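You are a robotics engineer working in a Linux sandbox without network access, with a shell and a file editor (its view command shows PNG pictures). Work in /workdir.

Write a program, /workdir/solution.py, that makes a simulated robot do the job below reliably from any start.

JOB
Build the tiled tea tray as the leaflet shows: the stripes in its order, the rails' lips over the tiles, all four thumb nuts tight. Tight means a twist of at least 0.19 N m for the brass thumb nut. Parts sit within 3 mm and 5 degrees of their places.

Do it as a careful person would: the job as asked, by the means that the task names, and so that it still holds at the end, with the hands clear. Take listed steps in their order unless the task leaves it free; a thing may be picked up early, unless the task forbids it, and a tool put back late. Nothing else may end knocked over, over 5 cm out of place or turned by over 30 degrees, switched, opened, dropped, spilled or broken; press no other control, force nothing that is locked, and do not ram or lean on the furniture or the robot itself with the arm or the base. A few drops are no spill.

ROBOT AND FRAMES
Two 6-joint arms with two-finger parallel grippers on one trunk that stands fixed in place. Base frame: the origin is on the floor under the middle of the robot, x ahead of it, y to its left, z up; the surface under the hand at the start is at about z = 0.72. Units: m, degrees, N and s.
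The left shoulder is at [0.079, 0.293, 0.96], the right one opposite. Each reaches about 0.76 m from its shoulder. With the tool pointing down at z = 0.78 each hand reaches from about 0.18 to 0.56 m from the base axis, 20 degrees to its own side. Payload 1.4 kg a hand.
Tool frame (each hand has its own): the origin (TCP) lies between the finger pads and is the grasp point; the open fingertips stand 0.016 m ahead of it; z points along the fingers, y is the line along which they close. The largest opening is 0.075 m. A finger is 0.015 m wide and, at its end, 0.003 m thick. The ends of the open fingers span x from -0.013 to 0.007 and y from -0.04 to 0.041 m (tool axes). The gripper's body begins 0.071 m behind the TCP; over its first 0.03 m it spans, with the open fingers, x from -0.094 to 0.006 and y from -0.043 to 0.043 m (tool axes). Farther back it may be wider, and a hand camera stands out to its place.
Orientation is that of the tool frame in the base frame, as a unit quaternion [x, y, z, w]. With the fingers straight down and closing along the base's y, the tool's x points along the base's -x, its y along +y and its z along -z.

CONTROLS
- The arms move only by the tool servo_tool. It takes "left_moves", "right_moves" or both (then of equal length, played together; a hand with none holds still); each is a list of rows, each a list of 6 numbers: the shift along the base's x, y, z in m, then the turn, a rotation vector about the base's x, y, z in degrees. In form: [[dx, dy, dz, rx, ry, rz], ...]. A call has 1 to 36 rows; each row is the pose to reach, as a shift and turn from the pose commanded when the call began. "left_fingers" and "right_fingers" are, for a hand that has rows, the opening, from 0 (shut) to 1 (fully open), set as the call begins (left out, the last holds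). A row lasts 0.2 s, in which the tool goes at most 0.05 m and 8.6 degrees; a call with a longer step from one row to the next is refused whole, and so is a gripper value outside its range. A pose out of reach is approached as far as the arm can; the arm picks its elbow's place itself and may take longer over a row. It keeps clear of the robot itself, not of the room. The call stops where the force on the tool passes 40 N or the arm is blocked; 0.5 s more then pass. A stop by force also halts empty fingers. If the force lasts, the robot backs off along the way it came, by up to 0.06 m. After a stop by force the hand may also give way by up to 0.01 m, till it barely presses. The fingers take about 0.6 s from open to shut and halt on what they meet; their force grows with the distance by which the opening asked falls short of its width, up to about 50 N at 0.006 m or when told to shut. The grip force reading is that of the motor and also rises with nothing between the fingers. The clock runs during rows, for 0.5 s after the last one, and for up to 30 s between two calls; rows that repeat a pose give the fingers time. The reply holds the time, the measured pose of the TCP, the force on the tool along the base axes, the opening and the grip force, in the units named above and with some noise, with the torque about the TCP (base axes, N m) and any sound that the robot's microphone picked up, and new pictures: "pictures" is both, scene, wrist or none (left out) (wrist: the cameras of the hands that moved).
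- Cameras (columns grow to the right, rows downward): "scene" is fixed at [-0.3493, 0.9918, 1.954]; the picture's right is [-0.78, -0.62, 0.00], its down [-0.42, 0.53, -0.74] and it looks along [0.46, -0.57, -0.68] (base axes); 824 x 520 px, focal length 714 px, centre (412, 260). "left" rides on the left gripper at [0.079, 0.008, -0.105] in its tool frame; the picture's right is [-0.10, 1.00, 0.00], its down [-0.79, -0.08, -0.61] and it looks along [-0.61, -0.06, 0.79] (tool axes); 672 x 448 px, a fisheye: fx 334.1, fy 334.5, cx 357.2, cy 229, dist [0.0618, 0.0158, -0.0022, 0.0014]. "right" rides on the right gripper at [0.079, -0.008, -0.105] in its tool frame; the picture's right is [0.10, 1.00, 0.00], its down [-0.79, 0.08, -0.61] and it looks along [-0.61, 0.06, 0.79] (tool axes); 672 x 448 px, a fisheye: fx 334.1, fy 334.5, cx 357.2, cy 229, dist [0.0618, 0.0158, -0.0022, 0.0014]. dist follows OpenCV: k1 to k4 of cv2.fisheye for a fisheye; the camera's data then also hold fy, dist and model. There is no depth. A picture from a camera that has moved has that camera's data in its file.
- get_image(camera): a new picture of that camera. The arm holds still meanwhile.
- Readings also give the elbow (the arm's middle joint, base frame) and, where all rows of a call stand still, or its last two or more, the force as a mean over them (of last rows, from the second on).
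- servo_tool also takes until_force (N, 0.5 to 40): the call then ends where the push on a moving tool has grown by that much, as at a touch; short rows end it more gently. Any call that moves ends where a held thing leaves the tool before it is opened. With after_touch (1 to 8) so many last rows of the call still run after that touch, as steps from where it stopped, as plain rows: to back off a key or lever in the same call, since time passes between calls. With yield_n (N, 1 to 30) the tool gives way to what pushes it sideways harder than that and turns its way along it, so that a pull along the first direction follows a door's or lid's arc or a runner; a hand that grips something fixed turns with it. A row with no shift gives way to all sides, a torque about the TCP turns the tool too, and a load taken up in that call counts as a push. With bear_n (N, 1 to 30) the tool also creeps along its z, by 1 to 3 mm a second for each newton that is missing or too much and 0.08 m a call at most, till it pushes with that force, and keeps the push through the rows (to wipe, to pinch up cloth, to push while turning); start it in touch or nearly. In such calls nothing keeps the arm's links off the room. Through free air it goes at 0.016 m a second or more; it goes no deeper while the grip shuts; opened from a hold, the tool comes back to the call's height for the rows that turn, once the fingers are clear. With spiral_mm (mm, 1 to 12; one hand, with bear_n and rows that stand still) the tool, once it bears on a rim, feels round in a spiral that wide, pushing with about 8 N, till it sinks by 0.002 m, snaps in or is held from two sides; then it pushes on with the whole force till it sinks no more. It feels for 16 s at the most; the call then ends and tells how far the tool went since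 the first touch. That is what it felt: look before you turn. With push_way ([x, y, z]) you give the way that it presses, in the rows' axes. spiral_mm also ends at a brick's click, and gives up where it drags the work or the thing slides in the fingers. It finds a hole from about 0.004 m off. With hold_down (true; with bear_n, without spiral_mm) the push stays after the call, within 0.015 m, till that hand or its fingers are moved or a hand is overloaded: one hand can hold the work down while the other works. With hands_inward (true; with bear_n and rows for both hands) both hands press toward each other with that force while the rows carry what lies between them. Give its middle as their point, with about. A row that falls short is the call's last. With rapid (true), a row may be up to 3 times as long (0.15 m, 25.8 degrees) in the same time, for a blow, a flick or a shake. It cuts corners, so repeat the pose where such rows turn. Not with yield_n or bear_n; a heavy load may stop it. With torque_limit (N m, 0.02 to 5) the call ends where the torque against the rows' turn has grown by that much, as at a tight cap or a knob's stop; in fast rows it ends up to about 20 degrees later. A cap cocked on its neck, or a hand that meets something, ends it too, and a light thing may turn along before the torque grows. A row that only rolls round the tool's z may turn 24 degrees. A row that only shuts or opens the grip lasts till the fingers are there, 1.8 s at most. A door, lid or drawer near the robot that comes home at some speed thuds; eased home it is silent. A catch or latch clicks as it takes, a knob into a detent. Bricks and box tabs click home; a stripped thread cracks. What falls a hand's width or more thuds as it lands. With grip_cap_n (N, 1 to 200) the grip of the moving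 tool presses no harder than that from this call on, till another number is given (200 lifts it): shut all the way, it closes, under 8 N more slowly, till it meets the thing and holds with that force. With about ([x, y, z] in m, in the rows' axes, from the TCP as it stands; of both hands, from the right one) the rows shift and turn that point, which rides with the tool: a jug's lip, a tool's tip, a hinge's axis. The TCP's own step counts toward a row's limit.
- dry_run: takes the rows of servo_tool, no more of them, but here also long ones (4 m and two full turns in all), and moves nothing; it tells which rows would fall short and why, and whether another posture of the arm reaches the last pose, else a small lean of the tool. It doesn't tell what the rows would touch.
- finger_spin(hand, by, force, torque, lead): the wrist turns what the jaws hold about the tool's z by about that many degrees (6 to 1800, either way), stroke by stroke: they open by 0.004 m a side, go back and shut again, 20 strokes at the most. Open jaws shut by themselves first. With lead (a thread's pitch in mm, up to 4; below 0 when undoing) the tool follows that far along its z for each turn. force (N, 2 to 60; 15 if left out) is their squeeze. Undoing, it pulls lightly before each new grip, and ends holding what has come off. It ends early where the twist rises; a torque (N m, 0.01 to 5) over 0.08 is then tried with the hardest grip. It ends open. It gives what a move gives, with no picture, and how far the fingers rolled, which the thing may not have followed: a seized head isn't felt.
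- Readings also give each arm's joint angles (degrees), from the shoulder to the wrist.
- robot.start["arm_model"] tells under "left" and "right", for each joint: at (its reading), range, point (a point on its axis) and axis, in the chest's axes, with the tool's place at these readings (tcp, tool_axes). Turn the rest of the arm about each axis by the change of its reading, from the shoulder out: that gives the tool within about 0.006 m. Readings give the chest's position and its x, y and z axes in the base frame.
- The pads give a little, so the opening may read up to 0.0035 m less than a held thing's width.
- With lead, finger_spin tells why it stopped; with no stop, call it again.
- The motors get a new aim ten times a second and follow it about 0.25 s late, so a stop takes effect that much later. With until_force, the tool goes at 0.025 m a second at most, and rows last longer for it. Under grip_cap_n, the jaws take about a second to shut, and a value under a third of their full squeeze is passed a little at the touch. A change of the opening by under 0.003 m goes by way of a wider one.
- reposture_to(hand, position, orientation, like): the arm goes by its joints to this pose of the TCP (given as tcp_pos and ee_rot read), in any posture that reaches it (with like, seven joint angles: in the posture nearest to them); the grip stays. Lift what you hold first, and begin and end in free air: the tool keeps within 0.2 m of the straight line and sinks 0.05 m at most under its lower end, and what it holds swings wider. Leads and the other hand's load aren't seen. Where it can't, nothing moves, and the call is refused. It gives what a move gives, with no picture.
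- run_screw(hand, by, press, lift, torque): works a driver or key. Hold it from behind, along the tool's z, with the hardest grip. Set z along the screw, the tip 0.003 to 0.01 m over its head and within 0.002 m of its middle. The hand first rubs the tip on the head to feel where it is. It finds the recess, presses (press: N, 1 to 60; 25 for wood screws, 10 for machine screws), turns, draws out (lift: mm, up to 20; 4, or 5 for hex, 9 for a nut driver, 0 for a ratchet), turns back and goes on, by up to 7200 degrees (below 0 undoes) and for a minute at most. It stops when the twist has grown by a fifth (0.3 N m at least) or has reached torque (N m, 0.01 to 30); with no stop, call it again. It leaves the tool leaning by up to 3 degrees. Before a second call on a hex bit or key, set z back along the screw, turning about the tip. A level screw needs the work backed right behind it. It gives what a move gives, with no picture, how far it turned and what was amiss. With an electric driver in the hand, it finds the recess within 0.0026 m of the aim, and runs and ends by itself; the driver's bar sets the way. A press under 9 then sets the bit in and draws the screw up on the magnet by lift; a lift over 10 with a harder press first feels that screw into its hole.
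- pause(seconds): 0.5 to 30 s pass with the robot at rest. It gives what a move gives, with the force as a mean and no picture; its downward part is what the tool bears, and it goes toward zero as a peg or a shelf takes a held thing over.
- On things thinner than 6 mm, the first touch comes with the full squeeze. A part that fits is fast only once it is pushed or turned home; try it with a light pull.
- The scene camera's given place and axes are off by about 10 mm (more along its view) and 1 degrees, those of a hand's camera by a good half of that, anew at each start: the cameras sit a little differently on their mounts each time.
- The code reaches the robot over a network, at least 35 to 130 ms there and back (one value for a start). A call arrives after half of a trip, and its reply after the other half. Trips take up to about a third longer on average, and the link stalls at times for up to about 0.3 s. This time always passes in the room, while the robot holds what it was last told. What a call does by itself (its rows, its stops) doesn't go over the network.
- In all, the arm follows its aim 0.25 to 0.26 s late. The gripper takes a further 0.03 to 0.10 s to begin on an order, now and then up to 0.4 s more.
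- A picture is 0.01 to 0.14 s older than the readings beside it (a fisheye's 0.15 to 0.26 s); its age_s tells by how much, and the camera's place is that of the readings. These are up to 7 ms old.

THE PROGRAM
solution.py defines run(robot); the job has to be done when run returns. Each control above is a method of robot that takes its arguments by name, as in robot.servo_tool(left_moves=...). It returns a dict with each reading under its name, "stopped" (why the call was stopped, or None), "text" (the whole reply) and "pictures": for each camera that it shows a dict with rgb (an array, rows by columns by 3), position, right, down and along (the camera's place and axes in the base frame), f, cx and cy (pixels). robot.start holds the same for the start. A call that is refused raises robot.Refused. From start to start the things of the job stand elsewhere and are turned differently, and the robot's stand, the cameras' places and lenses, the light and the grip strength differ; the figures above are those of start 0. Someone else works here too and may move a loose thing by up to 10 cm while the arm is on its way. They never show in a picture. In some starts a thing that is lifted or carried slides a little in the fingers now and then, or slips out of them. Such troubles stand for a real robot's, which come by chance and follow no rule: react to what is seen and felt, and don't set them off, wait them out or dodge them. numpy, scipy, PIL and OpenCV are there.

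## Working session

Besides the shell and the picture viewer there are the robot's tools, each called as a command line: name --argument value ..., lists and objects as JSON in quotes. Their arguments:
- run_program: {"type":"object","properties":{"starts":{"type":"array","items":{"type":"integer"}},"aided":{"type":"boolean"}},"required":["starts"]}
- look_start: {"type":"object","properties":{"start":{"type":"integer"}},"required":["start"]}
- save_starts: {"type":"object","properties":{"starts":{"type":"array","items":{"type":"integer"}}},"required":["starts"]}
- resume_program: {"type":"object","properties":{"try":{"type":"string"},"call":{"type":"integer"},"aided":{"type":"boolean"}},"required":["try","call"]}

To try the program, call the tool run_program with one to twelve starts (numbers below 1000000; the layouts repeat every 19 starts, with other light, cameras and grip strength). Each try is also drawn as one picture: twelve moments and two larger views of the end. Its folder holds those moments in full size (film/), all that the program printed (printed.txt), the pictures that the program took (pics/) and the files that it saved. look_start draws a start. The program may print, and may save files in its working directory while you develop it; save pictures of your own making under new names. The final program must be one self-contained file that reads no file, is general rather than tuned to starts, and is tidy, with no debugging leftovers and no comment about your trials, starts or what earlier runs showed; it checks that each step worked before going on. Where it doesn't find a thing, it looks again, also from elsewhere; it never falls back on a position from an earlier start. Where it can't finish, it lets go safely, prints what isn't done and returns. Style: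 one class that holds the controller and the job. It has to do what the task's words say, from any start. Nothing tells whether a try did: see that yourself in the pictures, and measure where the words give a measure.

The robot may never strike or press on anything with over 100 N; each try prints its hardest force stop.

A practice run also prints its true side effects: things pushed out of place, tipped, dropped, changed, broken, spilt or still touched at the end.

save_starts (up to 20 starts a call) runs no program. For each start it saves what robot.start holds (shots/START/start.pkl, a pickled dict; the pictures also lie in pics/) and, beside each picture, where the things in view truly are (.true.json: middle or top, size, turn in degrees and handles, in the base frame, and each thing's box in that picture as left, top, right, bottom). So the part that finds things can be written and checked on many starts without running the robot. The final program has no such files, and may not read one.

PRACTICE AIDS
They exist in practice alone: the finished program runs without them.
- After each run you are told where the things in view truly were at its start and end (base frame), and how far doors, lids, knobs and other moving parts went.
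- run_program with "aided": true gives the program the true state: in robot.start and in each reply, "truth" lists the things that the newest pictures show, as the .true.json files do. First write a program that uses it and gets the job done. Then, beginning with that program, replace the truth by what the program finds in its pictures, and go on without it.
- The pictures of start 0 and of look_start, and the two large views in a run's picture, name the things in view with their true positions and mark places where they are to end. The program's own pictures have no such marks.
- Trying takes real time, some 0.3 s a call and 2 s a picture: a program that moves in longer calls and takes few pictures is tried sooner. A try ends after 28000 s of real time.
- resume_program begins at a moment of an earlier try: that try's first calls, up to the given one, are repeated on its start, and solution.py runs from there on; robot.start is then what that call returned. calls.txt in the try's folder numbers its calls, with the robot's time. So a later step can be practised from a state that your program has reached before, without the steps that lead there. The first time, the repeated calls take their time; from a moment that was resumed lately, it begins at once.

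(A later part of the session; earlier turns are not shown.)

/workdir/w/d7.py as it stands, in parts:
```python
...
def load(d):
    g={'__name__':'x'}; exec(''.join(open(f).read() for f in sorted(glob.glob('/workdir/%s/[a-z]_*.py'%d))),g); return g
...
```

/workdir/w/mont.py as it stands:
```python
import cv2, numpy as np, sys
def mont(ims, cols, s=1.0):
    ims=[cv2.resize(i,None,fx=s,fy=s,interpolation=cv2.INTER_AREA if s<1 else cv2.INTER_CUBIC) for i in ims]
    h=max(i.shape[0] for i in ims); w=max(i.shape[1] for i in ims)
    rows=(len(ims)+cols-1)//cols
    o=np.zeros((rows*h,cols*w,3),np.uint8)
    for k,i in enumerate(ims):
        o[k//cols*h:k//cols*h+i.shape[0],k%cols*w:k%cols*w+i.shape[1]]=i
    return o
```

run_program --starts '[166,167,168,169,170,171,172,173,174,175,176,177]'

```text
start 166: the program ran to its end; ended at 1534 s after 599 calls; force stops 0; side effects: none; picture: runs/023_start166/film.png
truly, at the start (base frame, m): walnut base board middle [0.47, -0.01, 0.746], turned -90.0 degrees; wide white tile middle [0.586, 0.244, 0.733], turned -91.0 degrees; narrow grey tile middle [0.585, 0.204, 0.733], turned -91.0 degrees; wide white tile middle [0.588, 0.371, 0.733], turned -91.0 degrees; narrow black tile middle [0.587, 0.331, 0.733], turned -91.0 degrees; wide beige tile middle [0.587, 0.291, 0.733], turned -91.0 degrees; narrow black tile middle [0.656, 0.142, 0.725], turned -104.0 degrees; wide white tile middle [0.429, 0.214, 0.733], turned -91.0 degrees; narrow grey tile middle [0.589, 0.411, 0.733], turned -91.0 degrees; wide beige tile middle [0.431, 0.327, 0.733], turned -91.0 degrees; narrow grey tile middle [0.402, 0.265, 0.733], turned -91.0 degrees; wide white tile middle [0.432, 0.374, 0.733], turned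 -91.0 degrees; narrow black tile middle [0.433, 0.414, 0.733], turned -91.0 degrees; long rail middle [0.53, -0.23, 0.735], turned 0.0 degrees; handle bar middle [0.6, -0.353, 0.749], turned -90.0 degrees; long rail middle [0.53, -0.288, 0.735], turned 0.0 degrees
truly, at the end (base frame, m): walnut base board middle [0.469, -0.01, 0.746], turned -90.0 degrees; wide white tile middle [0.47, -0.025, 0.735], turned -90.0 degrees; narrow grey tile middle [0.47, -0.048, 0.735], turned -90.0 degrees; wide white tile middle [0.469, -0.118, 0.735], turned -90.0 degrees; narrow black tile middle [0.47, -0.002, 0.735], turned -90.0 degrees; wide beige tile middle [0.47, -0.071, 0.735], turned -90.0 degrees; narrow black tile middle [0.469, -0.141, 0.735], turned -90.0 degrees; wide white tile middle [0.47, 0.115, 0.735], turned -90.0 degrees; narrow grey tile middle [0.469, -0.094, 0.735], turned -90.0 degrees; wide beige tile middle [0.47, 0.021, 0.735], turned -90.0 degrees; narrow grey tile middle [0.47, 0.092, 0.735], turned -90.0 degrees; wide white tile middle [0.47, 0.069, 0.735], turned -90.0 degrees; narrow black tile middle [0.47, 0.045, 0.735], turned -90.0 degrees; long rail middle [0.55, -0.01, 0.74], turned 90.0 degrees; handle bar middle [0.471, 0.143, 0.768], turned 90.0 degrees; long rail middle [0.389, -0.01, 0.74], turned -90.0 degrees
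Trouble with the left bar: a place is out of the right hand's reach.
A nut is tight, at 0.31 N m.
A nut is tight, at 0.30 N m.
A nut is tight, at 0.32 N m.
A nut is tight, at 0.32 N m.
The tray is built.

start 167: the program ran to its end; ended at 1496 s after 592 calls; force stops 0; side effects: none; picture: runs/023_start167/film.png
truly, at the start (base frame, m): walnut base board middle [0.461, -0.008, 0.746], turned -96.0 degrees; wide white tile middle [0.709, 0.095, 0.725], turned -1.0 degrees; narrow grey tile middle [0.588, 0.202, 0.733], turned -90.0 degrees; wide white tile middle [0.588, 0.369, 0.733], turned -90.0 degrees; narrow black tile middle [0.588, 0.329, 0.733], turned -90.0 degrees; wide beige tile middle [0.672, 0.277, 0.732], turned -89.0 degrees; narrow black tile middle [0.432, 0.249, 0.733], turned -90.0 degrees; wide white tile middle [0.432, 0.209, 0.733], turned -90.0 degrees; narrow grey tile middle [0.588, 0.409, 0.733], turned -90.0 degrees; wide beige tile middle [0.432, 0.322, 0.733], turned -90.0 degrees; narrow grey tile middle [0.432, 0.282, 0.733], turned -90.0 degrees; wide white tile middle [0.432, 0.369, 0.733], turned -90.0 degrees; narrow black tile middle [0.432, 0.409, 0.733], turned -90.0 degrees; long rail middle [0.53, -0.23, 0.735], turned 0.0 degrees; handle bar middle [0.6, -0.353, 0.749], turned -90.0 degrees; long rail middle [0.53, -0.288, 0.735], turned 0.0 degrees
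truly, at the end (base frame, m): walnut base board middle [0.46, -0.011, 0.746], turned -96.0 degrees; wide white tile middle [0.449, -0.118, 0.735], turned 84.0 degrees; narrow grey tile middle [0.456, -0.048, 0.735], turned -96.0 degrees; wide white tile middle [0.459, -0.025, 0.735], turned -96.0 degrees; narrow black tile middle [0.446, -0.142, 0.735], turned -96.0 degrees; wide beige tile middle [0.453, -0.072, 0.735], turned -96.0 degrees; narrow black tile middle [0.466, 0.044, 0.735], turned -96.0 degrees; wide white tile middle [0.469, 0.067, 0.735], turned -96.0 degrees; narrow grey tile middle [0.451, -0.096, 0.735], turned -96.0 degrees; wide beige tile middle [0.464, 0.021, 0.735], turned -96.0 degrees; narrow grey tile middle [0.471, 0.09, 0.735], turned -96.0 degrees; wide white tile middle [0.473, 0.113, 0.735], turned -96.0 degrees; narrow black tile middle [0.461, -0.002, 0.735], turned -96.0 degrees; long rail middle [0.54, -0.02, 0.74], turned 84.0 degrees; handle bar middle [0.477, 0.14, 0.768], turned 84.0 degrees; long rail middle [0.379, -0.003, 0.74], turned -96.0 degrees
A nut is tight, at 0.33 N m.
A nut is tight, at 0.33 N m.
A nut is tight, at 0.33 N m.
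A nut is tight, at 0.31 N m.
The tray is built.

start 168: the program ran to its end; ended at 1740 s after 667 calls; force stops 0; side effects: none; picture: runs/023_start168/film.png
truly, at the start (base frame, m): walnut base board middle [0.476, -0.108, 0.746], turned -90.0 degrees; wide white tile middle [0.588, 0.142, 0.733], turned -90.0 degrees; narrow grey tile middle [0.633, 0.029, 0.729], turned 24.0 degrees; wide white tile middle [0.588, 0.269, 0.733], turned -90.0 degrees; narrow black tile middle [0.588, 0.229, 0.733], turned -90.0 degrees; wide beige tile middle [0.588, 0.189, 0.733], turned -90.0 degrees; narrow black tile middle [0.432, 0.149, 0.733], turned -90.0 degrees; wide white tile middle [0.432, 0.109, 0.733], turned -90.0 degrees; narrow grey tile middle [0.588, 0.309, 0.733], turned -90.0 degrees; wide beige tile middle [0.432, 0.222, 0.733], turned -90.0 degrees; narrow grey tile middle [0.432, 0.182, 0.733], turned -90.0 degrees; wide white tile middle [0.432, 0.269, 0.733], turned -90.0 degrees; narrow black tile middle [0.399, 0.324, 0.733], turned -90.0 degrees; long rail middle [0.53, -0.33, 0.735], turned 0.0 degrees; handle bar middle [0.6, -0.453, 0.749], turned -90.0 degrees; long rail middle [0.53, -0.388, 0.735], turned 0.0 degrees
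truly, at the end (base frame, m): walnut base board middle [0.477, -0.109, 0.746], turned -90.0 degrees; wide white tile middle [0.477, -0.216, 0.735], turned -89.0 degrees; narrow grey tile middle [0.477, -0.193, 0.735], turned 90.0 degrees; wide white tile middle [0.477, -0.123, 0.735], turned -90.0 degrees; narrow black tile middle [0.477, -0.24, 0.735], turned -90.0 degrees; wide beige tile middle [0.477, -0.17, 0.735], turned -90.0 degrees; narrow black tile middle [0.477, -0.1, 0.735], turned -90.0 degrees; wide white tile middle [0.477, -0.03, 0.735], turned -90.0 degrees; narrow grey tile middle [0.477, -0.146, 0.735], turned -90.0 degrees; wide beige tile middle [0.477, -0.077, 0.735], turned -90.0 degrees; narrow grey tile middle [0.477, -0.007, 0.735], turned -90.0 degrees; wide white tile middle [0.477, 0.017, 0.735], turned -90.0 degrees; narrow black tile middle [0.477, -0.053, 0.735], turned -90.0 degrees; long rail middle [0.396, -0.108, 0.74], turned -90.0 degrees; handle bar middle [0.476, 0.044, 0.768], turned -90.0 degrees; long rail middle [0.557, -0.109, 0.74], turned 90.0 degrees
A nut is tight, at 0.34 N m.
A nut is tight, at 0.35 N m.
A nut is tight, at 0.31 N m.
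A nut is tight, at 0.39 N m.
The tray is built.

start 169: the program ran to its end; ended at 1915 s after 755 calls; force stops 0; side effects: none; picture: runs/023_start169/film.png
truly, at the start (base frame, m): walnut base board middle [0.469, -0.016, 0.746], turned -87.0 degrees; wide white tile middle [0.588, 0.241, 0.733], turned -90.0 degrees; narrow grey tile middle [0.699, 0.18, 0.725], turned 9.0 degrees; wide white tile middle [0.588, 0.368, 0.733], turned -90.0 degrees; narrow black tile middle [0.61, 0.096, 0.725], turned -173.0 degrees; wide beige tile middle [0.588, 0.288, 0.733], turned -90.0 degrees; narrow black tile middle [0.432, 0.248, 0.733], turned -90.0 degrees; wide white tile middle [0.432, 0.208, 0.733], turned -90.0 degrees; narrow grey tile middle [0.774, 0.341, 0.725], turned -17.0 degrees; wide beige tile middle [0.432, 0.321, 0.733], turned -90.0 degrees; narrow grey tile middle [0.432, 0.281, 0.733], turned -90.0 degrees; wide white tile middle [0.432, 0.368, 0.733], turned -90.0 degrees; narrow black tile middle [0.432, 0.408, 0.733], turned -90.0 degrees; long rail middle [0.53, -0.23, 0.735], turned 0.0 degrees; handle bar middle [0.6, -0.353, 0.749], turned -90.0 degrees; long rail middle [0.53, -0.288, 0.735], turned 0.0 degrees
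truly, at the end (base frame, m): walnut base board middle [0.468, -0.017, 0.746], turned -88.0 degrees; wide white tile middle [0.469, -0.031, 0.735], turned -88.0 degrees; narrow grey tile middle [0.47, -0.054, 0.735], turned 92.0 degrees; wide white tile middle [0.473, -0.124, 0.735], turned -88.0 degrees; narrow black tile middle [0.473, -0.148, 0.735], turned -88.0 degrees; wide beige tile middle [0.471, -0.078, 0.735], turned -88.0 degrees; narrow black tile middle [0.467, 0.038, 0.735], turned -88.0 degrees; wide white tile middle [0.466, 0.061, 0.735], turned -88.0 degrees; narrow grey tile middle [0.472, -0.101, 0.735], turned -88.0 degrees; wide beige tile middle [0.467, 0.015, 0.735], turned -88.0 degrees; narrow grey tile middle [0.465, 0.085, 0.735], turned -88.0 degrees; wide white tile middle [0.464, 0.108, 0.735], turned -88.0 degrees; narrow black tile middle [0.468, -0.008, 0.735], turned -88.0 degrees; long rail middle [0.549, -0.014, 0.74], turned 92.0 degrees; handle bar middle [0.463, 0.135, 0.768], turned -88.0 degrees; long rail middle [0.388, -0.021, 0.74], turned -88.0 degrees
Trouble with tile 1: the tile has slipped.
Trouble with tile 1: the tile has slipped.
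Trouble with tile 8: the tile has slipped.
Trouble with the front rail: the rail does not go over its studs.
Trouble with the right bar: the bar has slipped.
A nut is tight, at 0.34 N m.
A nut is tight, at 0.34 N m.
A nut is tight, at 0.35 N m.
A nut is tight, at 0.32 N m.
The tray is built.

start 170: the program ran to its end; ended at 1499 s after 602 calls; force stops 0; side effects: none; picture: runs/023_start170/film.png
truly, at the start (base frame, m): walnut base board middle [0.365, 0.001, 0.746], turned -89.0 degrees; wide white tile middle [0.488, 0.241, 0.733], turned -90.0 degrees; narrow grey tile middle [0.587, 0.077, 0.725], turned 86.0 degrees; wide white tile middle [0.637, 0.199, 0.725], turned 18.0 degrees; narrow black tile middle [0.488, 0.328, 0.733], turned -90.0 degrees; wide beige tile middle [0.488, 0.288, 0.733], turned -90.0 degrees; narrow black tile middle [0.332, 0.248, 0.733], turned -90.0 degrees; wide white tile middle [0.332, 0.208, 0.733], turned -90.0 degrees; narrow grey tile middle [0.537, 0.363, 0.733], turned 92.0 degrees; wide beige tile middle [0.332, 0.321, 0.733], turned -90.0 degrees; narrow grey tile middle [0.332, 0.281, 0.733], turned -90.0 degrees; wide white tile middle [0.332, 0.368, 0.733], turned -90.0 degrees; narrow black tile middle [0.235, 0.323, 0.725], turned -3.0 degrees; long rail middle [0.43, -0.23, 0.735], turned 0.0 degrees; handle bar middle [0.5, -0.353, 0.749], turned -90.0 degrees; long rail middle [0.43, -0.288, 0.735], turned 0.0 degrees
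truly, at the end (base frame, m): walnut base board middle [0.366, 0.001, 0.746], turned -89.0 degrees; wide white tile middle [0.366, -0.015, 0.735], turned -89.0 degrees; narrow grey tile middle [0.367, -0.084, 0.735], turned 91.0 degrees; wide white tile middle [0.367, -0.107, 0.735], turned 91.0 degrees; narrow black tile middle [0.368, -0.132, 0.735], turned -89.0 degrees; wide beige tile middle [0.367, -0.061, 0.735], turned -89.0 degrees; narrow black tile middle [0.366, 0.008, 0.735], turned -89.0 degrees; wide white tile middle [0.365, 0.079, 0.735], turned -89.0 degrees; narrow grey tile middle [0.367, -0.038, 0.735], turned 91.0 degrees; wide beige tile middle [0.366, 0.032, 0.735], turned -89.0 degrees; narrow grey tile middle [0.365, 0.102, 0.735], turned -89.0 degrees; wide white tile middle [0.364, 0.125, 0.735], turned -89.0 degrees; narrow black tile middle [0.365, 0.055, 0.735], turned -89.0 degrees; long rail middle [0.446, 0.001, 0.74], turned 91.0 degrees; handle bar middle [0.364, 0.153, 0.768], turned -89.0 degrees; long rail middle [0.285, -0.001, 0.74], turned -89.0 degrees
Trouble with nut 1: the board is not where it was.
A nut is tight, at 0.42 N m.
A nut is tight, at 0.30 N m.
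A nut is tight, at 0.39 N m.
A nut is tight, at 0.37 N m.
The tray is built.

start 171: the program ran to its end; ended at 1720 s after 667 calls; force stops 0; side effects: none; picture: runs/023_start171/film.png
truly, at the start (base frame, m): walnut base board middle [0.42, -0.06, 0.746], turned -90.0 degrees; wide white tile middle [0.537, 0.188, 0.733], turned -89.0 degrees; narrow grey tile middle [0.6, 0.121, 0.731], turned -112.0 degrees; wide white tile middle [0.535, 0.315, 0.733], turned -89.0 degrees; narrow black tile middle [0.536, 0.275, 0.733], turned -89.0 degrees; wide beige tile middle [0.662, 0.246, 0.725], turned -5.0 degrees; narrow black tile middle [0.381, 0.193, 0.733], turned -89.0 degrees; wide white tile middle [0.382, 0.153, 0.733], turned -89.0 degrees; narrow grey tile middle [0.534, 0.355, 0.733], turned -89.0 degrees; wide beige tile middle [0.38, 0.266, 0.733], turned -89.0 degrees; narrow grey tile middle [0.38, 0.226, 0.733], turned -89.0 degrees; wide white tile middle [0.379, 0.313, 0.733], turned -89.0 degrees; narrow black tile middle [0.378, 0.353, 0.733], turned -89.0 degrees; long rail middle [0.48, -0.28, 0.735], turned 0.0 degrees; handle bar middle [0.55, -0.403, 0.749], turned -90.0 degrees; long rail middle [0.48, -0.338, 0.735], turned 0.0 degrees
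truly, at the end (base frame, m): walnut base board middle [0.42, -0.06, 0.746], turned -90.0 degrees; wide white tile middle [0.421, -0.167, 0.735], turned -89.0 degrees; narrow grey tile middle [0.42, -0.144, 0.735], turned -89.0 degrees; wide white tile middle [0.42, -0.075, 0.735], turned -90.0 degrees; narrow black tile middle [0.421, -0.192, 0.735], turned -89.0 degrees; wide beige tile middle [0.421, -0.121, 0.735], turned -89.0 degrees; narrow black tile middle [0.42, -0.052, 0.735], turned -90.0 degrees; wide white tile middle [0.42, 0.018, 0.735], turned -90.0 degrees; narrow grey tile middle [0.421, -0.098, 0.735], turned -90.0 degrees; wide beige tile middle [0.42, -0.029, 0.735], turned -90.0 degrees; narrow grey tile middle [0.419, 0.042, 0.735], turned -90.0 degrees; wide white tile middle [0.42, 0.065, 0.735], turned -90.0 degrees; narrow black tile middle [0.42, -0.005, 0.735], turned -90.0 degrees; long rail middle [0.34, -0.061, 0.74], turned -90.0 degrees; handle bar middle [0.419, 0.092, 0.768], turned -90.0 degrees; long rail middle [0.501, -0.059, 0.74], turned 90.0 degrees
A nut is tight, at 0.35 N m.
A nut is tight, at 0.32 N m.
A nut is tight, at 0.37 N m.
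A nut is tight, at 0.33 N m.
The tray is built.

start 172: the program ran to its end; ended at 1682 s after 741 calls; force stops 3, the hardest at 56 N; side effects: none; picture: runs/023_start172/film.png
truly, at the start (base frame, m): walnut base board middle [0.361, -0.375, 0.746], turned -135.0 degrees; wide white tile middle [0.615, -0.389, 0.731], turned 139.0 degrees; narrow grey tile middle [0.538, -0.383, 0.725], turned 148.0 degrees; wide white tile middle [0.712, -0.19, 0.733], turned -135.0 degrees; narrow black tile middle [0.684, -0.219, 0.733], turned -135.0 degrees; wide beige tile middle [0.655, -0.247, 0.733], turned -135.0 degrees; narrow black tile middle [0.517, -0.165, 0.733], turned -135.0 degrees; wide white tile middle [0.488, -0.193, 0.733], turned -135.0 degrees; narrow grey tile middle [0.74, -0.162, 0.733], turned -135.0 degrees; wide beige tile middle [0.568, -0.113, 0.733], turned -135.0 degrees; narrow grey tile middle [0.54, -0.142, 0.733], turned -135.0 degrees; wide white tile middle [0.601, -0.08, 0.733], turned -135.0 degrees; narrow black tile middle [0.63, -0.052, 0.733], turned -135.0 degrees; long rail middle [0.248, -0.573, 0.735], turned -45.0 degrees; handle bar middle [0.21, -0.709, 0.749], turned -135.0 degrees; long rail middle [0.207, -0.614, 0.735], turned -45.0 degrees
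truly, at the end (base frame, m): walnut base board middle [0.374, -0.385, 0.746], turned -130.0 degrees; wide white tile middle [0.425, -0.325, 0.735], turned 50.0 degrees; narrow grey tile middle [0.44, -0.307, 0.735], turned 50.0 degrees; wide white tile middle [0.304, -0.467, 0.735], turned -131.0 degrees; narrow black tile middle [0.379, -0.377, 0.735], turned -130.0 degrees; wide beige tile middle [0.334, -0.431, 0.735], turned -130.0 degrees; narrow black tile middle [0.41, -0.342, 0.735], turned -130.0 degrees; wide white tile middle [0.455, -0.29, 0.735], turned -130.0 degrees; narrow grey tile middle [0.319, -0.449, 0.735], turned -130.0 degrees; wide beige tile middle [0.395, -0.36, 0.735], turned -130.0 degrees; narrow grey tile middle [0.349, -0.413, 0.735], turned -130.0 degrees; wide white tile middle [0.364, -0.395, 0.735], turned -130.0 degrees; narrow black tile middle [0.288, -0.485, 0.735], turned -131.0 degrees; long rail middle [0.313, -0.333, 0.74], turned -130.0 degrees; handle bar middle [0.474, -0.269, 0.768], turned -130.0 degrees; long rail middle [0.435, -0.438, 0.74], turned 50.0 degrees
Trouble with tile 12: the tile is not where it was.
Trouble with nut 1: the nut sits askew in the fingers.
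A nut is tight, at 0.38 N m.
A nut is tight, at 0.30 N m.
Trouble with nut 3: the right hand was stopped.
Trouble with nut 3: the right hand was stopped.
Trouble with nut 3: the right hand was stopped.
Trouble with nut 3: the right hand was stopped.
Trouble with nut 3: the right hand was stopped.
Trouble with nut 3: the right hand was stopped.
Trouble with nut 3: the right hand was stopped.
Trouble with nut 3: the right hand was stopped.
Trouble with nut 3: a nut has left its stud.
A nut is tight, at 0.30 N m.
A nut is tight, at 0.33 N m.
The tray is built.

start 173: the program ran to its end; ended at 1523 s after 608 calls; force stops 0; side effects: none; picture: runs/023_start173/film.png
truly, at the start (base frame, m): walnut base board middle [0.424, 0.046, 0.746], turned -87.0 degrees; wide white tile middle [0.597, 0.324, 0.733], turned -81.0 degrees; narrow grey tile middle [0.538, 0.252, 0.733], turned -90.0 degrees; wide white tile middle [0.538, 0.419, 0.733], turned -90.0 degrees; narrow black tile middle [0.538, 0.379, 0.733], turned -90.0 degrees; wide beige tile middle [0.614, 0.097, 0.725], turned -78.0 degrees; narrow black tile middle [0.382, 0.299, 0.733], turned -90.0 degrees; wide white tile middle [0.382, 0.259, 0.733], turned -90.0 degrees; narrow grey tile middle [0.538, 0.459, 0.733], turned -90.0 degrees; wide beige tile middle [0.382, 0.372, 0.733], turned -90.0 degrees; narrow grey tile middle [0.382, 0.332, 0.733], turned -90.0 degrees; wide white tile middle [0.382, 0.419, 0.733], turned -90.0 degrees; narrow black tile middle [0.367, 0.466, 0.733], turned 90.0 degrees; long rail middle [0.48, -0.18, 0.735], turned 0.0 degrees; handle bar middle [0.55, -0.303, 0.749], turned -90.0 degrees; long rail middle [0.48, -0.238, 0.735],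 turned 0.0 degrees
truly, at the end (base frame, m): walnut base board middle [0.425, 0.045, 0.746], turned -87.0 degrees; wide white tile middle [0.431, -0.063, 0.735], turned -87.0 degrees; narrow grey tile middle [0.427, 0.007, 0.735], turned -86.0 degrees; wide white tile middle [0.426, 0.031, 0.735], turned -87.0 degrees; narrow black tile middle [0.433, -0.086, 0.735], turned -87.0 degrees; wide beige tile middle [0.429, -0.016, 0.735], turned -87.0 degrees; narrow black tile middle [0.422, 0.101, 0.735], turned -87.0 degrees; wide white tile middle [0.417, 0.17, 0.735], turned -87.0 degrees; narrow grey tile middle [0.43, -0.04, 0.735], turned -87.0 degrees; wide beige tile middle [0.423, 0.078, 0.735], turned -87.0 degrees; narrow grey tile middle [0.419, 0.147, 0.735], turned -87.0 degrees; wide white tile middle [0.421, 0.124, 0.735], turned -87.0 degrees; narrow black tile middle [0.425, 0.054, 0.735], turned 93.0 degrees; long rail middle [0.505, 0.05, 0.74], turned 93.0 degrees; handle bar middle [0.417, 0.199, 0.768], turned 93.0 degrees; long rail middle [0.345, 0.041, 0.74], turned -87.0 degrees
Trouble with tile 5: the tile is not where it was.
A nut is tight, at 0.38 N m.
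A nut is tight, at 0.35 N m.
A nut is tight, at 0.32 N m.
Trouble with nut 4: a place is out of the right hand's reach.
Trouble with nut 4: the nut is not where it was.
A nut is tight, at 0.38 N m.
The tray is built.

start 174: the program ran to its end; ended at 1493 s after 607 calls; force stops 0; side effects: none; picture: runs/023_start174/film.png
truly, at the start (base frame, m): walnut base board middle [0.43, 0.045, 0.746], turned -88.0 degrees; wide white tile middle [0.538, 0.292, 0.733], turned -90.0 degrees; narrow grey tile middle [0.602, 0.161, 0.725], turned 139.0 degrees; wide white tile middle [0.538, 0.419, 0.733], turned -90.0 degrees; narrow black tile middle [0.538, 0.379, 0.733], turned -90.0 degrees; wide beige tile middle [0.538, 0.339, 0.733], turned -90.0 degrees; narrow black tile middle [0.382, 0.299, 0.733], turned -90.0 degrees; wide white tile middle [0.382, 0.259, 0.733], turned -90.0 degrees; narrow grey tile middle [0.538, 0.459, 0.733], turned -90.0 degrees; wide beige tile middle [0.382, 0.372, 0.733], turned -90.0 degrees; narrow grey tile middle [0.656, 0.317, 0.725], turned -170.0 degrees; wide white tile middle [0.382, 0.419, 0.733], turned -90.0 degrees; narrow black tile middle [0.382, 0.459, 0.733], turned -90.0 degrees; long rail middle [0.48, -0.18, 0.735], turned 0.0 degrees; handle bar middle [0.55, -0.303, 0.749], turned -90.0 degrees; long rail middle [0.48, -0.238, 0.735], turned 0.0 degrees
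truly, at the end (base frame, m): walnut base board middle [0.432, 0.045, 0.746], turned -89.0 degrees; wide white tile middle [0.433, 0.03, 0.735], turned -89.0 degrees; narrow grey tile middle [0.433, 0.007, 0.735], turned 91.0 degrees; wide white tile middle [0.435, -0.064, 0.735], turned -89.0 degrees; narrow black tile middle [0.435, -0.088, 0.735], turned -89.0 degrees; wide beige tile middle [0.434, -0.016, 0.735], turned -89.0 degrees; narrow black tile middle [0.431, 0.1, 0.735], turned -88.0 degrees; wide white tile middle [0.429, 0.17, 0.735], turned -89.0 degrees; narrow grey tile middle [0.43, 0.146, 0.735], turned -89.0 degrees; wide beige tile middle [0.432, 0.077, 0.735], turned -88.0 degrees; narrow grey tile middle [0.434, -0.039, 0.735], turned -89.0 degrees; wide white tile middle [0.43, 0.123, 0.735], turned -88.0 degrees; narrow black tile middle [0.432, 0.053, 0.735], turned -88.0 degrees; long rail middle [0.512, 0.047, 0.74], turned 91.0 degrees; handle bar middle [0.429, 0.198, 0.768], turned 92.0 degrees; long rail middle [0.351, 0.043, 0.74], turned -89.0 degrees
Trouble with tile 9: the tile is not where it was.
A nut is tight, at 0.33 N m.
A nut is tight, at 0.31 N m.
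A nut is tight, at 0.31 N m.
A nut is tight, at 0.32 N m.
The tray is built.

start 175: the program ran to its end; ended at 1562 s after 618 calls; force stops 0; side effects: none; picture: runs/023_start175/film.png
truly, at the start (base frame, m): walnut base board middle [0.37, 0.04, 0.746], turned -90.0 degrees; wide white tile middle [0.55, 0.138, 0.725], turned 159.0 degrees; narrow grey tile middle [0.537, 0.271, 0.733], turned -93.0 degrees; wide white tile middle [0.482, 0.42, 0.733], turned -89.0 degrees; narrow black tile middle [0.483, 0.38, 0.733], turned -89.0 degrees; wide beige tile middle [0.484, 0.34, 0.733], turned -89.0 degrees; narrow black tile middle [0.243, 0.113, 0.725], turned 172.0 degrees; wide white tile middle [0.33, 0.257, 0.733], turned -89.0 degrees; narrow grey tile middle [0.481, 0.46, 0.733], turned -89.0 degrees; wide beige tile middle [0.327, 0.37, 0.733], turned -89.0 degrees; narrow grey tile middle [0.328, 0.33, 0.733], turned -89.0 degrees; wide white tile middle [0.326, 0.417, 0.733], turned -89.0 degrees; narrow black tile middle [0.325, 0.457, 0.733], turned -89.0 degrees; long rail middle [0.43, -0.18, 0.735], turned 0.0 degrees; handle bar middle [0.5, -0.303, 0.749], turned -90.0 degrees; long rail middle [0.43, -0.238, 0.735], turned 0.0 degrees
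truly, at the end (base frame, m): walnut base board middle [0.37, 0.041, 0.746], turned -91.0 degrees; wide white tile middle [0.369, -0.068, 0.735], turned -91.0 degrees; narrow grey tile middle [0.369, -0.044, 0.735], turned -90.0 degrees; wide white tile middle [0.37, 0.026, 0.735], turned -91.0 degrees; narrow black tile middle [0.369, -0.091, 0.735], turned -91.0 degrees; wide beige tile middle [0.369, -0.021, 0.735], turned -91.0 degrees; narrow black tile middle [0.371, 0.096, 0.735], turned -91.0 degrees; wide white tile middle [0.372, 0.166, 0.735], turned -91.0 degrees; narrow grey tile middle [0.37, 0.003, 0.735], turned -91.0 degrees; wide beige tile middle [0.37, 0.072, 0.735], turned -90.0 degrees; narrow grey tile middle [0.371, 0.142, 0.735], turned -91.0 degrees; wide white tile middle [0.371, 0.119, 0.735], turned -91.0 degrees; narrow black tile middle [0.37, 0.049, 0.735], turned -90.0 degrees; long rail middle [0.451, 0.039, 0.74], turned 89.0 degrees; handle bar middle [0.373, 0.193, 0.768], turned 89.0 degrees; long rail middle [0.289, 0.042, 0.74], turned -91.0 degrees
Trouble with tile 1: the tile has slipped.
Trouble with tile 7: the tile has slipped.
A nut is tight, at 0.39 N m.
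Trouble with nut 2: the nut has slipped.
A nut is tight, at 0.40 N m.
A nut is tight, at 0.36 N m.
A nut is tight, at 0.35 N m.
The tray is built.

start 176: the program ran to its end; ended at 1613 s after 655 calls; force stops 0; side effects: none; picture: runs/023_start176/film.png
truly, at the start (base frame, m): walnut base board middle [0.461, 0.087, 0.746], turned -94.0 degrees; wide white tile middle [0.582, 0.342, 0.733], turned -89.0 degrees; narrow grey tile middle [0.582, 0.302, 0.733], turned -89.0 degrees; wide white tile middle [0.581, 0.469, 0.733], turned -89.0 degrees; narrow black tile middle [0.722, 0.234, 0.725], turned 19.0 degrees; wide beige tile middle [0.582, 0.389, 0.733], turned -89.0 degrees; narrow black tile middle [0.426, 0.348, 0.733], turned -89.0 degrees; wide white tile middle [0.426, 0.308, 0.733], turned -89.0 degrees; narrow grey tile middle [0.58, 0.509, 0.733], turned -89.0 degrees; wide beige tile middle [0.425, 0.421, 0.733], turned -89.0 degrees; narrow grey tile middle [0.426, 0.381, 0.733], turned -89.0 degrees; wide white tile middle [0.425, 0.468, 0.733], turned -89.0 degrees; narrow black tile middle [0.424, 0.508, 0.733], turned -89.0 degrees; long rail middle [0.53, -0.13, 0.735], turned 0.0 degrees; handle bar middle [0.6, -0.253, 0.749], turned -90.0 degrees; long rail middle [0.53, -0.188, 0.735], turned 0.0 degrees
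truly, at the end (base frame, m): walnut base board middle [0.461, 0.087, 0.746], turned -95.0 degrees; wide white tile middle [0.46, 0.073, 0.735], turned -95.0 degrees; narrow grey tile middle [0.458, 0.05, 0.735], turned -95.0 degrees; wide white tile middle [0.452, -0.02, 0.735], turned -95.0 degrees; narrow black tile middle [0.45, -0.044, 0.735], turned 85.0 degrees; wide beige tile middle [0.456, 0.026, 0.735], turned -95.0 degrees; narrow black tile middle [0.466, 0.143, 0.735], turned -95.0 degrees; wide white tile middle [0.472, 0.212, 0.735], turned -95.0 degrees; narrow grey tile middle [0.454, 0.003, 0.735], turned -95.0 degrees; wide beige tile middle [0.464, 0.119, 0.735], turned -95.0 degrees; narrow grey tile middle [0.47, 0.189, 0.735], turned -95.0 degrees; wide white tile middle [0.468, 0.166, 0.735], turned -95.0 degrees; narrow black tile middle [0.462, 0.096, 0.735], turned -95.0 degrees; long rail middle [0.541, 0.081, 0.74], turned 85.0 degrees; handle bar middle [0.447, -0.066, 0.768], turned -95.0 degrees; long rail middle [0.381, 0.093, 0.74], turned -95.0 degrees
A nut is tight, at 0.31 N m.
A nut is tight, at 0.32 N m.
A nut is tight, at 0.31 N m.
Trouble with nut 4: the nut has slipped.
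A nut is tight, at 0.42 N m.
The tray is built.

start 177: the program ran to its end; ended at 1624 s after 652 calls; force stops 0; side effects: none; picture: runs/023_start177/film.png
truly, at the start (base frame, m): walnut base board middle [0.37, -0.01, 0.746], turned -90.0 degrees; wide white tile middle [0.488, 0.242, 0.733], turned -90.0 degrees; narrow grey tile middle [0.488, 0.202, 0.733], turned -90.0 degrees; wide white tile middle [0.488, 0.369, 0.733], turned -90.0 degrees; narrow black tile middle [0.488, 0.329, 0.733], turned -90.0 degrees; wide beige tile middle [0.488, 0.289, 0.733], turned -90.0 degrees; narrow black tile middle [0.546, 0.107, 0.725], turned 139.0 degrees; wide white tile middle [0.332, 0.209, 0.733], turned -90.0 degrees; narrow grey tile middle [0.488, 0.409, 0.733], turned -90.0 degrees; wide beige tile middle [0.332, 0.322, 0.733], turned -90.0 degrees; narrow grey tile middle [0.332, 0.282, 0.733], turned -90.0 degrees; wide white tile middle [0.332, 0.369, 0.733], turned -90.0 degrees; narrow black tile middle [0.332, 0.409, 0.733], turned -90.0 degrees; long rail middle [0.43, -0.23, 0.735], turned 0.0 degrees; handle bar middle [0.5, -0.353, 0.749], turned -90.0 degrees; long rail middle [0.43, -0.288, 0.735], turned 0.0 degrees
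truly, at the end (base frame, m): walnut base board middle [0.371, -0.01, 0.746], turned -90.0 degrees; wide white tile middle [0.371, -0.023, 0.735], turned -90.0 degrees; narrow grey tile middle [0.372, -0.046, 0.735], turned -90.0 degrees; wide white tile middle [0.372, -0.115, 0.735], turned -90.0 degrees; narrow black tile middle [0.371, 0.0, 0.735], turned -90.0 degrees; wide beige tile middle [0.372, -0.069, 0.735], turned -90.0 degrees; narrow black tile middle [0.372, -0.142, 0.735], turned 90.0 degrees; wide white tile middle [0.371, 0.069, 0.735], turned -90.0 degrees; narrow grey tile middle [0.372, -0.092, 0.735], turned -90.0 degrees; wide beige tile middle [0.371, 0.023, 0.735], turned -90.0 degrees; narrow grey tile middle [0.371, 0.092, 0.735], turned -90.0 degrees; wide white tile middle [0.371, 0.115, 0.735], turned -90.0 degrees; narrow black tile middle [0.371, 0.046, 0.735], turned -90.0 degrees; long rail middle [0.451, -0.01, 0.74], turned 90.0 degrees; handle bar middle [0.37, 0.142, 0.768], turned -90.0 degrees; long rail middle [0.291, -0.01, 0.74], turned -90.0 degrees
Trouble with tile 1: the tile has slipped.
Trouble with tile 12: a place is out of the left hand's reach.
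Trouble with the front rail: the rail has slipped.
Trouble with the front rail: the rail is not where it was.
Trouble with the left bar: the bar has slipped.
A nut is tight, at 0.32 N m.
A nut is tight, at 0.31 N m.
A nut is tight, at 0.32 N m.
A nut is tight, at 0.31 N m.
The tray is built.
```

```bash
cd /workdir && ls runs/023_start172 runs/023_start172/film && grep -n -i -E 'stop|block' runs/023_start172/calls.txt | grep -v -i torque | cut -c1-260 | head -30; sed -n 1,3p runs/023_start172/calls.txt | cut -c1-300; cat w/pp.py; python -c "
import cv2; print(cv2.imread('/workdir/runs/023_start172/film.png').shape)"
```

```text
runs/023_start172:
calls.txt
film
film.png
pics
printed.txt
solution.py

runs/023_start172/film:
00_0s.png
01_56s.png
02_107s.png
03_179s.png
04_283s.png
05_392s.png
06_608s.png
07_794s.png
08_983s.png
09_1214s.png
10_1425s.png
11_1682s.png
1 4.5 s servo_tool
2 7.3 s servo_tool
3 10.7 s servo_tool
import sys,cv2,json,glob,numpy as np
sys.path.insert(0,'/workdir/w')
from mont import mont
run=sys.argv[1]; s=float(sys.argv[2]); cols=int(sys.argv[3]); ims=[]
for n in sys.argv[4:]:
    f=glob.glob('/workdir/runs/%s/pics/%03d_*.png'%(run,int(n)))[0]
    im=cv2.resize(cv2.imread(f),None,fx=s,fy=s,interpolation=cv2.INTER_AREA if s<1 else cv2.INTER_CUBIC); j=json.load(open(f[:-3]+'json'))
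    cv2.putText(im,'%s %s'%(f.split('/')[-1][:5],np.round(j['position'],2)),(4,16),0,.5,(255,0,255),1); ims.append(im)
cv2.imwrite('/workdir/w/a.png',mont(ims,cols))
(1000, 1280, 3)
```

View /workdir/runs/023_start172/film.png

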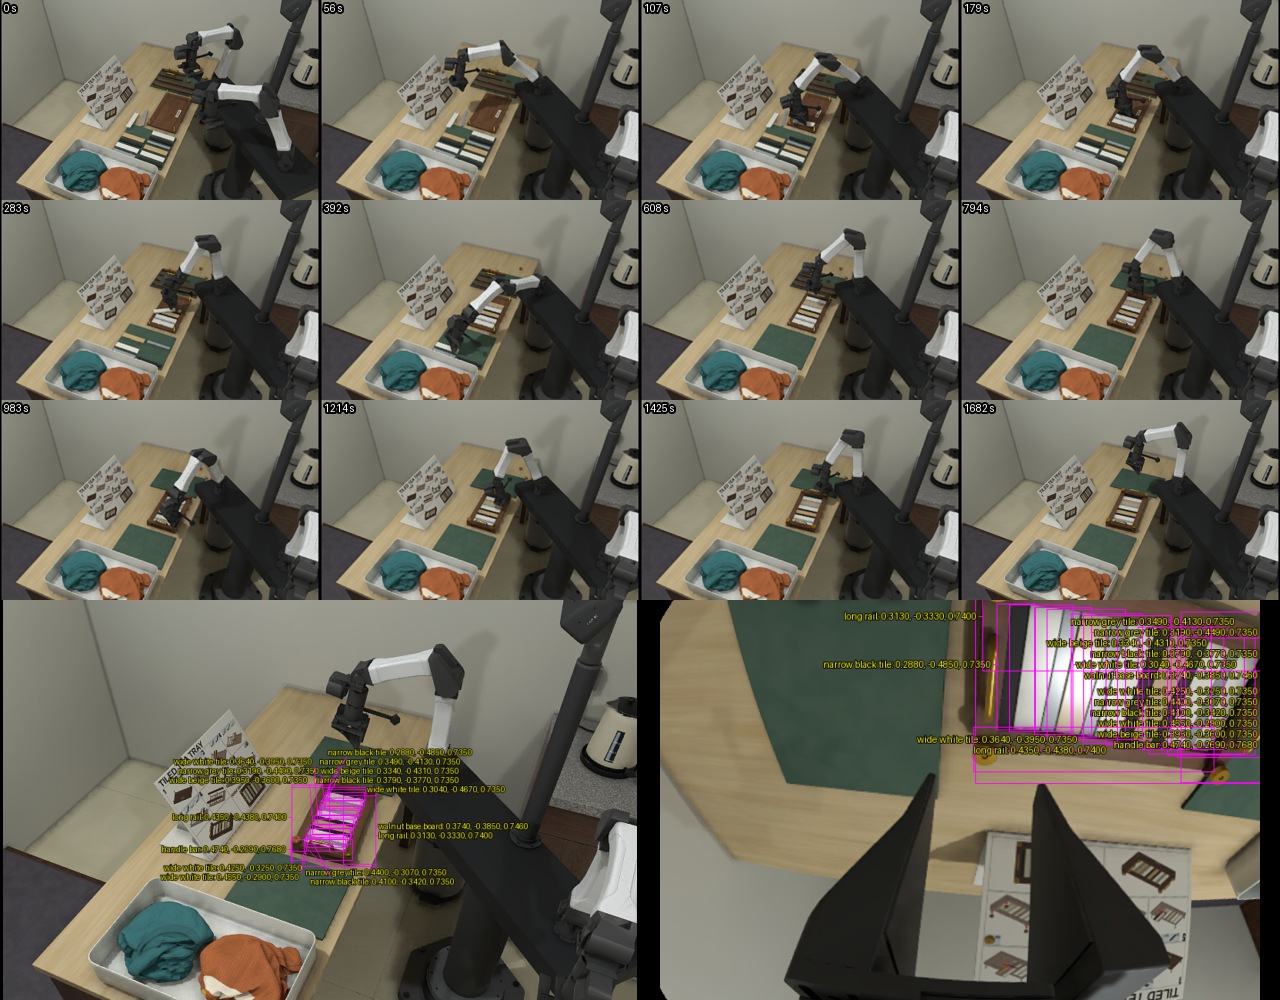

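```bash
cd /workdir && cat runs/023_start172/pics/300_*.json | head -c 900; echo; python - <<'E'
import glob,json,numpy as np
fs=sorted(glob.glob('/workdir/runs/023_start172/pics/*.json'))
print(len(fs))
for f in fs[-125:-20]:
    j=json.load(open(f)); print(f.split('/')[-1][:3],np.round(np.array(j['position'])*1000).astype(int),np.round(j['along'],2),end=' | ')
E
echo; sed -n 540,660p runs/023_start172/calls.txt | awk '{printf "%s:%s ",$1,$2}'
```

```text
359
460 [ 421 -313  868] [-0.1   0.77 -0.64] | 462 [ 422 -313  869] [-0.11  0.77 -0.63] | 465 [ 422 -314  869] [-0.11  0.76 -0.64] | 467 [ 422 -314  868] [-0.11  0.77 -0.63] | 469 [ 423 -313  868] [-0.11  0.77 -0.63] | 471 [ 423 -313  867] [-0.11  0.77 -0.63] | 473 [ 423 -314  867] [-0.11  0.77 -0.63] | 475 [ 422 -314  867] [-0.11  0.77 -0.64] | 477 [ 422 -314  866] [-0.11  0.77 -0.63] | 480 [ 423 -314  866] [-0.11  0.77 -0.63] | 482 [ 422 -314  867] [-0.1   0.77 -0.63] | 484 [ 422 -314  865] [-0.11  0.77 -0.63] | 486 [ 423 -314  864] [-0.12  0.77 -0.63] | 488 [ 423 -314  864] [-0.11  0.77 -0.63] | 490 [ 422 -314  865] [-0.11  0.76 -0.64] | 493 [ 422 -314  864] [-0.11  0.77 -0.63] | 495 [ 422 -314  864] [-0.11  0.77 -0.63] | 504 [ 320 -264  888] [ 0.65  0.42 -0.63] | 505 [  89 -535  883] [ 0.15 -0.59 -0.8 ] | 509 [ 463 -363  918] [ 0.5   0.31 -0.81] | 510 [ 459 -362  904] [ 0.49  0.31 -0.81] | 511 [ 458 -358  900] [ 0.5   0.29 -0.82] | 513 [ 462 -360  906] [ 0.5   0.3  -0.82] | 514 [ 462 -363  904] [ 0.49  0.3  -0.82] | 515 [ 462 -365  894] [ 0.49  0.31 -0.82] | 517 [ 420 -319  885] [ 0.79 -0.03 -0.62] | 520 [ 505 -428  870] [ 0.14  0.76 -0.64] | 522 [ 506 -427  870] [ 0.13  0.76 -0.64] | 524 [ 506 -427  868] [ 0.13  0.76 -0.64] | 526 [ 505 -427  868] [ 0.13  0.76 -0.64] | 528 [ 504 -427  868] [ 0.14  0.76 -0.64] | 530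 [ 506 -427  868] [ 0.13  0.76 -0.64] | 532 [ 507 -427  867] [ 0.13  0.76 -0.64] | 534 [ 505 -428  867] [ 0.13  0.76 -0.64] | 537 [ 507 -428  866] [ 0.13  0.76 -0.64] | 539 [ 507 -426  866] [ 0.13  0.76 -0.64] | 541 [ 506 -428  866] [ 0.13  0.75 -0.64] | 543 [ 505 -426  866] [ 0.13  0.76 -0.64] | 545 [ 505 -427  864] [ 0.13  0.76 -0.64] | 547 [ 508 -428  866] [ 0.13  0.75 -0.64] | 556 [ 428 -351  890] [ 0.74  0.21 -0.64] | 557 [ 188 -431  886] [ 0.21  0.42 -0.88] | 570 [ 194 -434  883] [ 0.25  0.4  -0.88] | 574 [ 190 -430  885] [ 0.22  0.41 -0.89] | 586 [ 193 -435  882] [ 0.24  0.4  -0.88] | 590 [ 189 -432  882] [ 0.22  0.42 -0.88] | 602 [ 194 -436  883] [ 0.24  0.4  -0.89] | 607 [ 190 -432  883] [ 0.22  0.42 -0.88] | 619 [ 191 -433  880] [ 0.23  0.41 -0.88] | 632 [ 192 -432  883] [ 0.23  0.4  -0.88] | 643 [ 263 -307  958] [ 0.66 -0.37 -0.65] | 644 [ 239 -372  962] [ 0.75 -0.   -0.66] | 645 [ -37 -650  880] [-0.17 -0.6  -0.78] | 651 [ 152 -400  916] [ 0.45 -0.39 -0.8 ] | 652 [ 156 -394  900] [ 0.45 -0.4  -0.8 ] | 653 [ 156 -395  897] [ 0.45 -0.39 -0.8 ] | 655 [ 152 -400  901] [ 0.45 -0.39 -0.8 ] | 656 [ 152 -400  902] [ 0.45 -0.39 -0.8 ] | 657 [ 151 -399  902] [ 0.45 -0.39 -0.8 ] | 658 [ 151 -400  891] [ 0.45 -0.38 -0.81] | 660 [ 126 -412  897] [ 0.63 -0.29 -0.72] | 663 [ 200 -339  944] [ 0.22 -0.74 -0.64] | 664 [ 113 -430  947] [ 0.72 -0.17 -0.67] | 665 [ 128 -414  896] [ 0.64 -0.27 -0.72] | 667 [ 124 -478  882] [ 0.65  0.2  -0.73] | 669 [ 124 -478  881] [ 0.65  0.2  -0.73] | 671 [ 124 -478  881] [ 0.65  0.21 -0.73] | 673 [ 123 -478  882] [ 0.65  0.2  -0.73] | 675 [ 123 -478  881] [ 0.65  0.2  -0.73] | 678 [ 122 -477  880] [ 0.65  0.21 -0.73] | 680 [ 124 -477  881] [ 0.65  0.2  -0.73] | 682 [ 123 -477  882] [ 0.65  0.21 -0.74] | 684 [ 123 -477  881] [ 0.65  0.2  -0.73]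 | 686 [ 123 -476  881] [ 0.65  0.21 -0.73] | 688 [ 122 -475  882] [ 0.65  0.2  -0.74] | 690 [ 122 -476  881] [ 0.65  0.21 -0.73] | 692 [ 123 -476  881] [ 0.65  0.21 -0.73] | 694 [ 122 -476  880] [ 0.65  0.2  -0.73] | 696 [ 122 -476  880] [ 0.65  0.2  -0.73] | 698 [ 122 -476  879] [ 0.65  0.2  -0.73] | 700 [ 122 -476  879] [ 0.65  0.2  -0.73] | 702 [ 122 -477  880] [ 0.65  0.2  -0.73] | 705 [ 122 -477  880] [ 0.65  0.21 -0.73] | 707 [ 122 -475  879] [ 0.65  0.2  -0.73] | 709 [ 123 -476  880] [ 0.65  0.2  -0.73] | 711 [ 122 -476  879] [ 0.65  0.2  -0.73] | 713 [ 123 -477  878] [ 0.65  0.21 -0.73] | 715 [ 121 -476  878] [ 0.65  0.21 -0.73] | 717 [ 122 -476  877] [ 0.65  0.21 -0.73] | 719 [ 122 -477  877] [ 0.65  0.21 -0.73] | 729 [ 121 -432  903] [ 0.67 -0.13 -0.73] | 730 [  68 -514  946] [-0.56 -0.55 -0.62] | 731 [ -53 -473  953] [ 0.18 -0.73 -0.66] | 732 [-150 -586  855] [ 0.8  -0.11 -0.59] | 738 [ 342 -380  902] [ 0.28 -0.04 -0.96] | 741 [ 339 -378  915] [ 0.28 -0.04 -0.96] | 742 [ 297 -374  894] [ 0.59 -0.1  -0.8 ] | 743 [ 298 -366  891] [ 0.58 -0.17 -0.8 ] | 748 [ 277 -505  917] [ 0.46 -0.39 -0.8 ] | 749 [ 280 -501  904] [ 0.45 -0.38 -0.81] | 750 [ 280 -500  899] [ 0.45 -0.38 -0.81] | 752 [ 277 -504  904] [ 0.45 -0.37 -0.81] | 753 [ 277 -506  904] [ 0.45 -0.38 -0.81] | 754 [ 276 -505  904] [ 0.45 -0.37 -0.81] | 755 [ 278 -505  905] [ 0.45 -0.38 -0.81] | 
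540:1205.0 541:1205.9 542:1207.1 543:1208.4 544:1209.8 545:1211.7 546:1214.2 547:1215.5 548:1216.9 549:1219.0 550:1221.5 551:1223.0 552:1224.0 553:1225.9 554:1226.9 555:1227.8 556:1228.8 557:1229.7 558:1230.7 559:1231.9 560:1233.2 561:1235.4 562:1237.9 563:1239.4 564:1240.3 565:1242.5 566:1243.4 567:1244.4 568:1245.3 569:1246.3 570:1247.2 571:1248.2 572:1249.3 573:1250.7 574:1252.8 575:1255.3 576:1256.8 577:1257.8 578:1259.9 579:1260.9 580:1261.8 581:1262.8 582:1263.7 583:1264.7 584:1265.6 585:1268.8 586:1273.0 587:1276.2 588:1281.9 589:1283.5 590:1284.5 591:1285.8 592:1287.0 593:1291.5 594:1293.3 595:1295.2 596:1296.3 597:1297.7 598:1298.9 599:1300.0 600:1302.3 601:1303.7 602:1306.5 603:1309.5 604:1311.1 605:1314.5 606:1318.2 607:1321.0 608:1323.9 609:1325.7 610:1329.8 611:1332.1 612:1335.6 613:1337.9 614:1341.0 615:1343.4 616:1346.5 617:1348.8 618:1352.5 619:1354.9 620:1358.0 621:1360.7 622:1363.8 623:1365.8 624:1370.5 625:1372.8 626:1376.0 627:1378.3 628:1381.5 629:1383.8 630:1387.0 631:1389.3 632:1392.9 633:1395.2 634:1398.4 635:1400.7 636:1404.9 637:1407.2 638:1411.2 639:1413.5 640:1416.5 641:1418.9 642:1422.6 643:1424.9 644:1428.2 645:1430.6 646:1434.7 647:1437.0 648:1441.2 649:1443.5 650:1446.7 651:1449.0 652:1451.9 653:1454.1 654:1457.2 655:1459.6 656:1462.5 657:1464.8 658:1468.8 659:1471.0 660:1472.3 cat: 'runs/023_start172/pics/300_*.json': No such file or directory
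```

```bash
cd /workdir && python w/pp.py 023_start172 0.62 3 557 570 574 586 602 619 632 643 644 658 660 663; python - <<'E'
import glob,json,numpy as np
fs=sorted(glob.glob('/workdir/runs/023_start172/pics/*.json'))
print(fs[-1]); print(open('/workdir/runs/023_start172/pics/557_right.json').read()[:900])
E
sed -n 460,540p runs/023_start172/calls.txt | awk '{printf "%s:%s ",$1,$2}'
```

```text
/workdir/runs/023_start172/pics/801_right.json
{"position": [0.1885, -0.4313, 0.8864], "right": [-0.5329, 0.8051, 0.2605], "down": [0.8195, 0.4142, 0.3961], "along": [0.211, 0.4246, -0.8805], "f": 334.1, "cx": 357.2, "cy": 229.0, "fy": 334.5, "dist": [0.0618, 0.0158, -0.0022, 0.0014], "model": "fisheye", "age_s": 0.199}
460:1026.8 461:1027.8 462:1029.9 463:1031.2 464:1034.6 465:1035.8 466:1038.0 467:1041.7 468:1044.8 469:1050.0 470:1053.1 471:1057.0 472:1060.2 473:1065.3 474:1068.4 475:1072.1 476:1075.3 477:1079.6 478:1082.8 479:1086.5 480:1089.4 481:1093.7 482:1096.8 483:1101.3 484:1104.3 485:1108.2 486:1111.3 487:1115.6 488:1119.0 489:1123.2 490:1126.3 491:1129.9 492:1132.2 493:1134.6 494:1135.5 495:1136.8 496:1138.4 497:1139.7 498:1141.1 499:1142.4 500:1143.8 501:1145.3 502:1150.1 503:1151.6 504:1152.6 505:1154.7 506:1155.7 507:1156.6 508:1157.6 509:1158.5 510:1159.4 511:1160.8 512:1162.2 513:1164.1 514:1166.6 515:1168.2 516:1169.3 517:1171.5 518:1174.0 519:1175.5 520:1176.4 521:1178.6 522:1179.5 523:1180.5 524:1181.4 525:1182.3 526:1183.3 527:1184.5 528:1185.9 529:1188.0 530:1190.5 531:1191.7 532:1193.0 533:1195.2 534:1197.7 535:1199.2 536:1200.2 537:1202.1 538:1203.1 539:1204.0 540:1205.0 
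```

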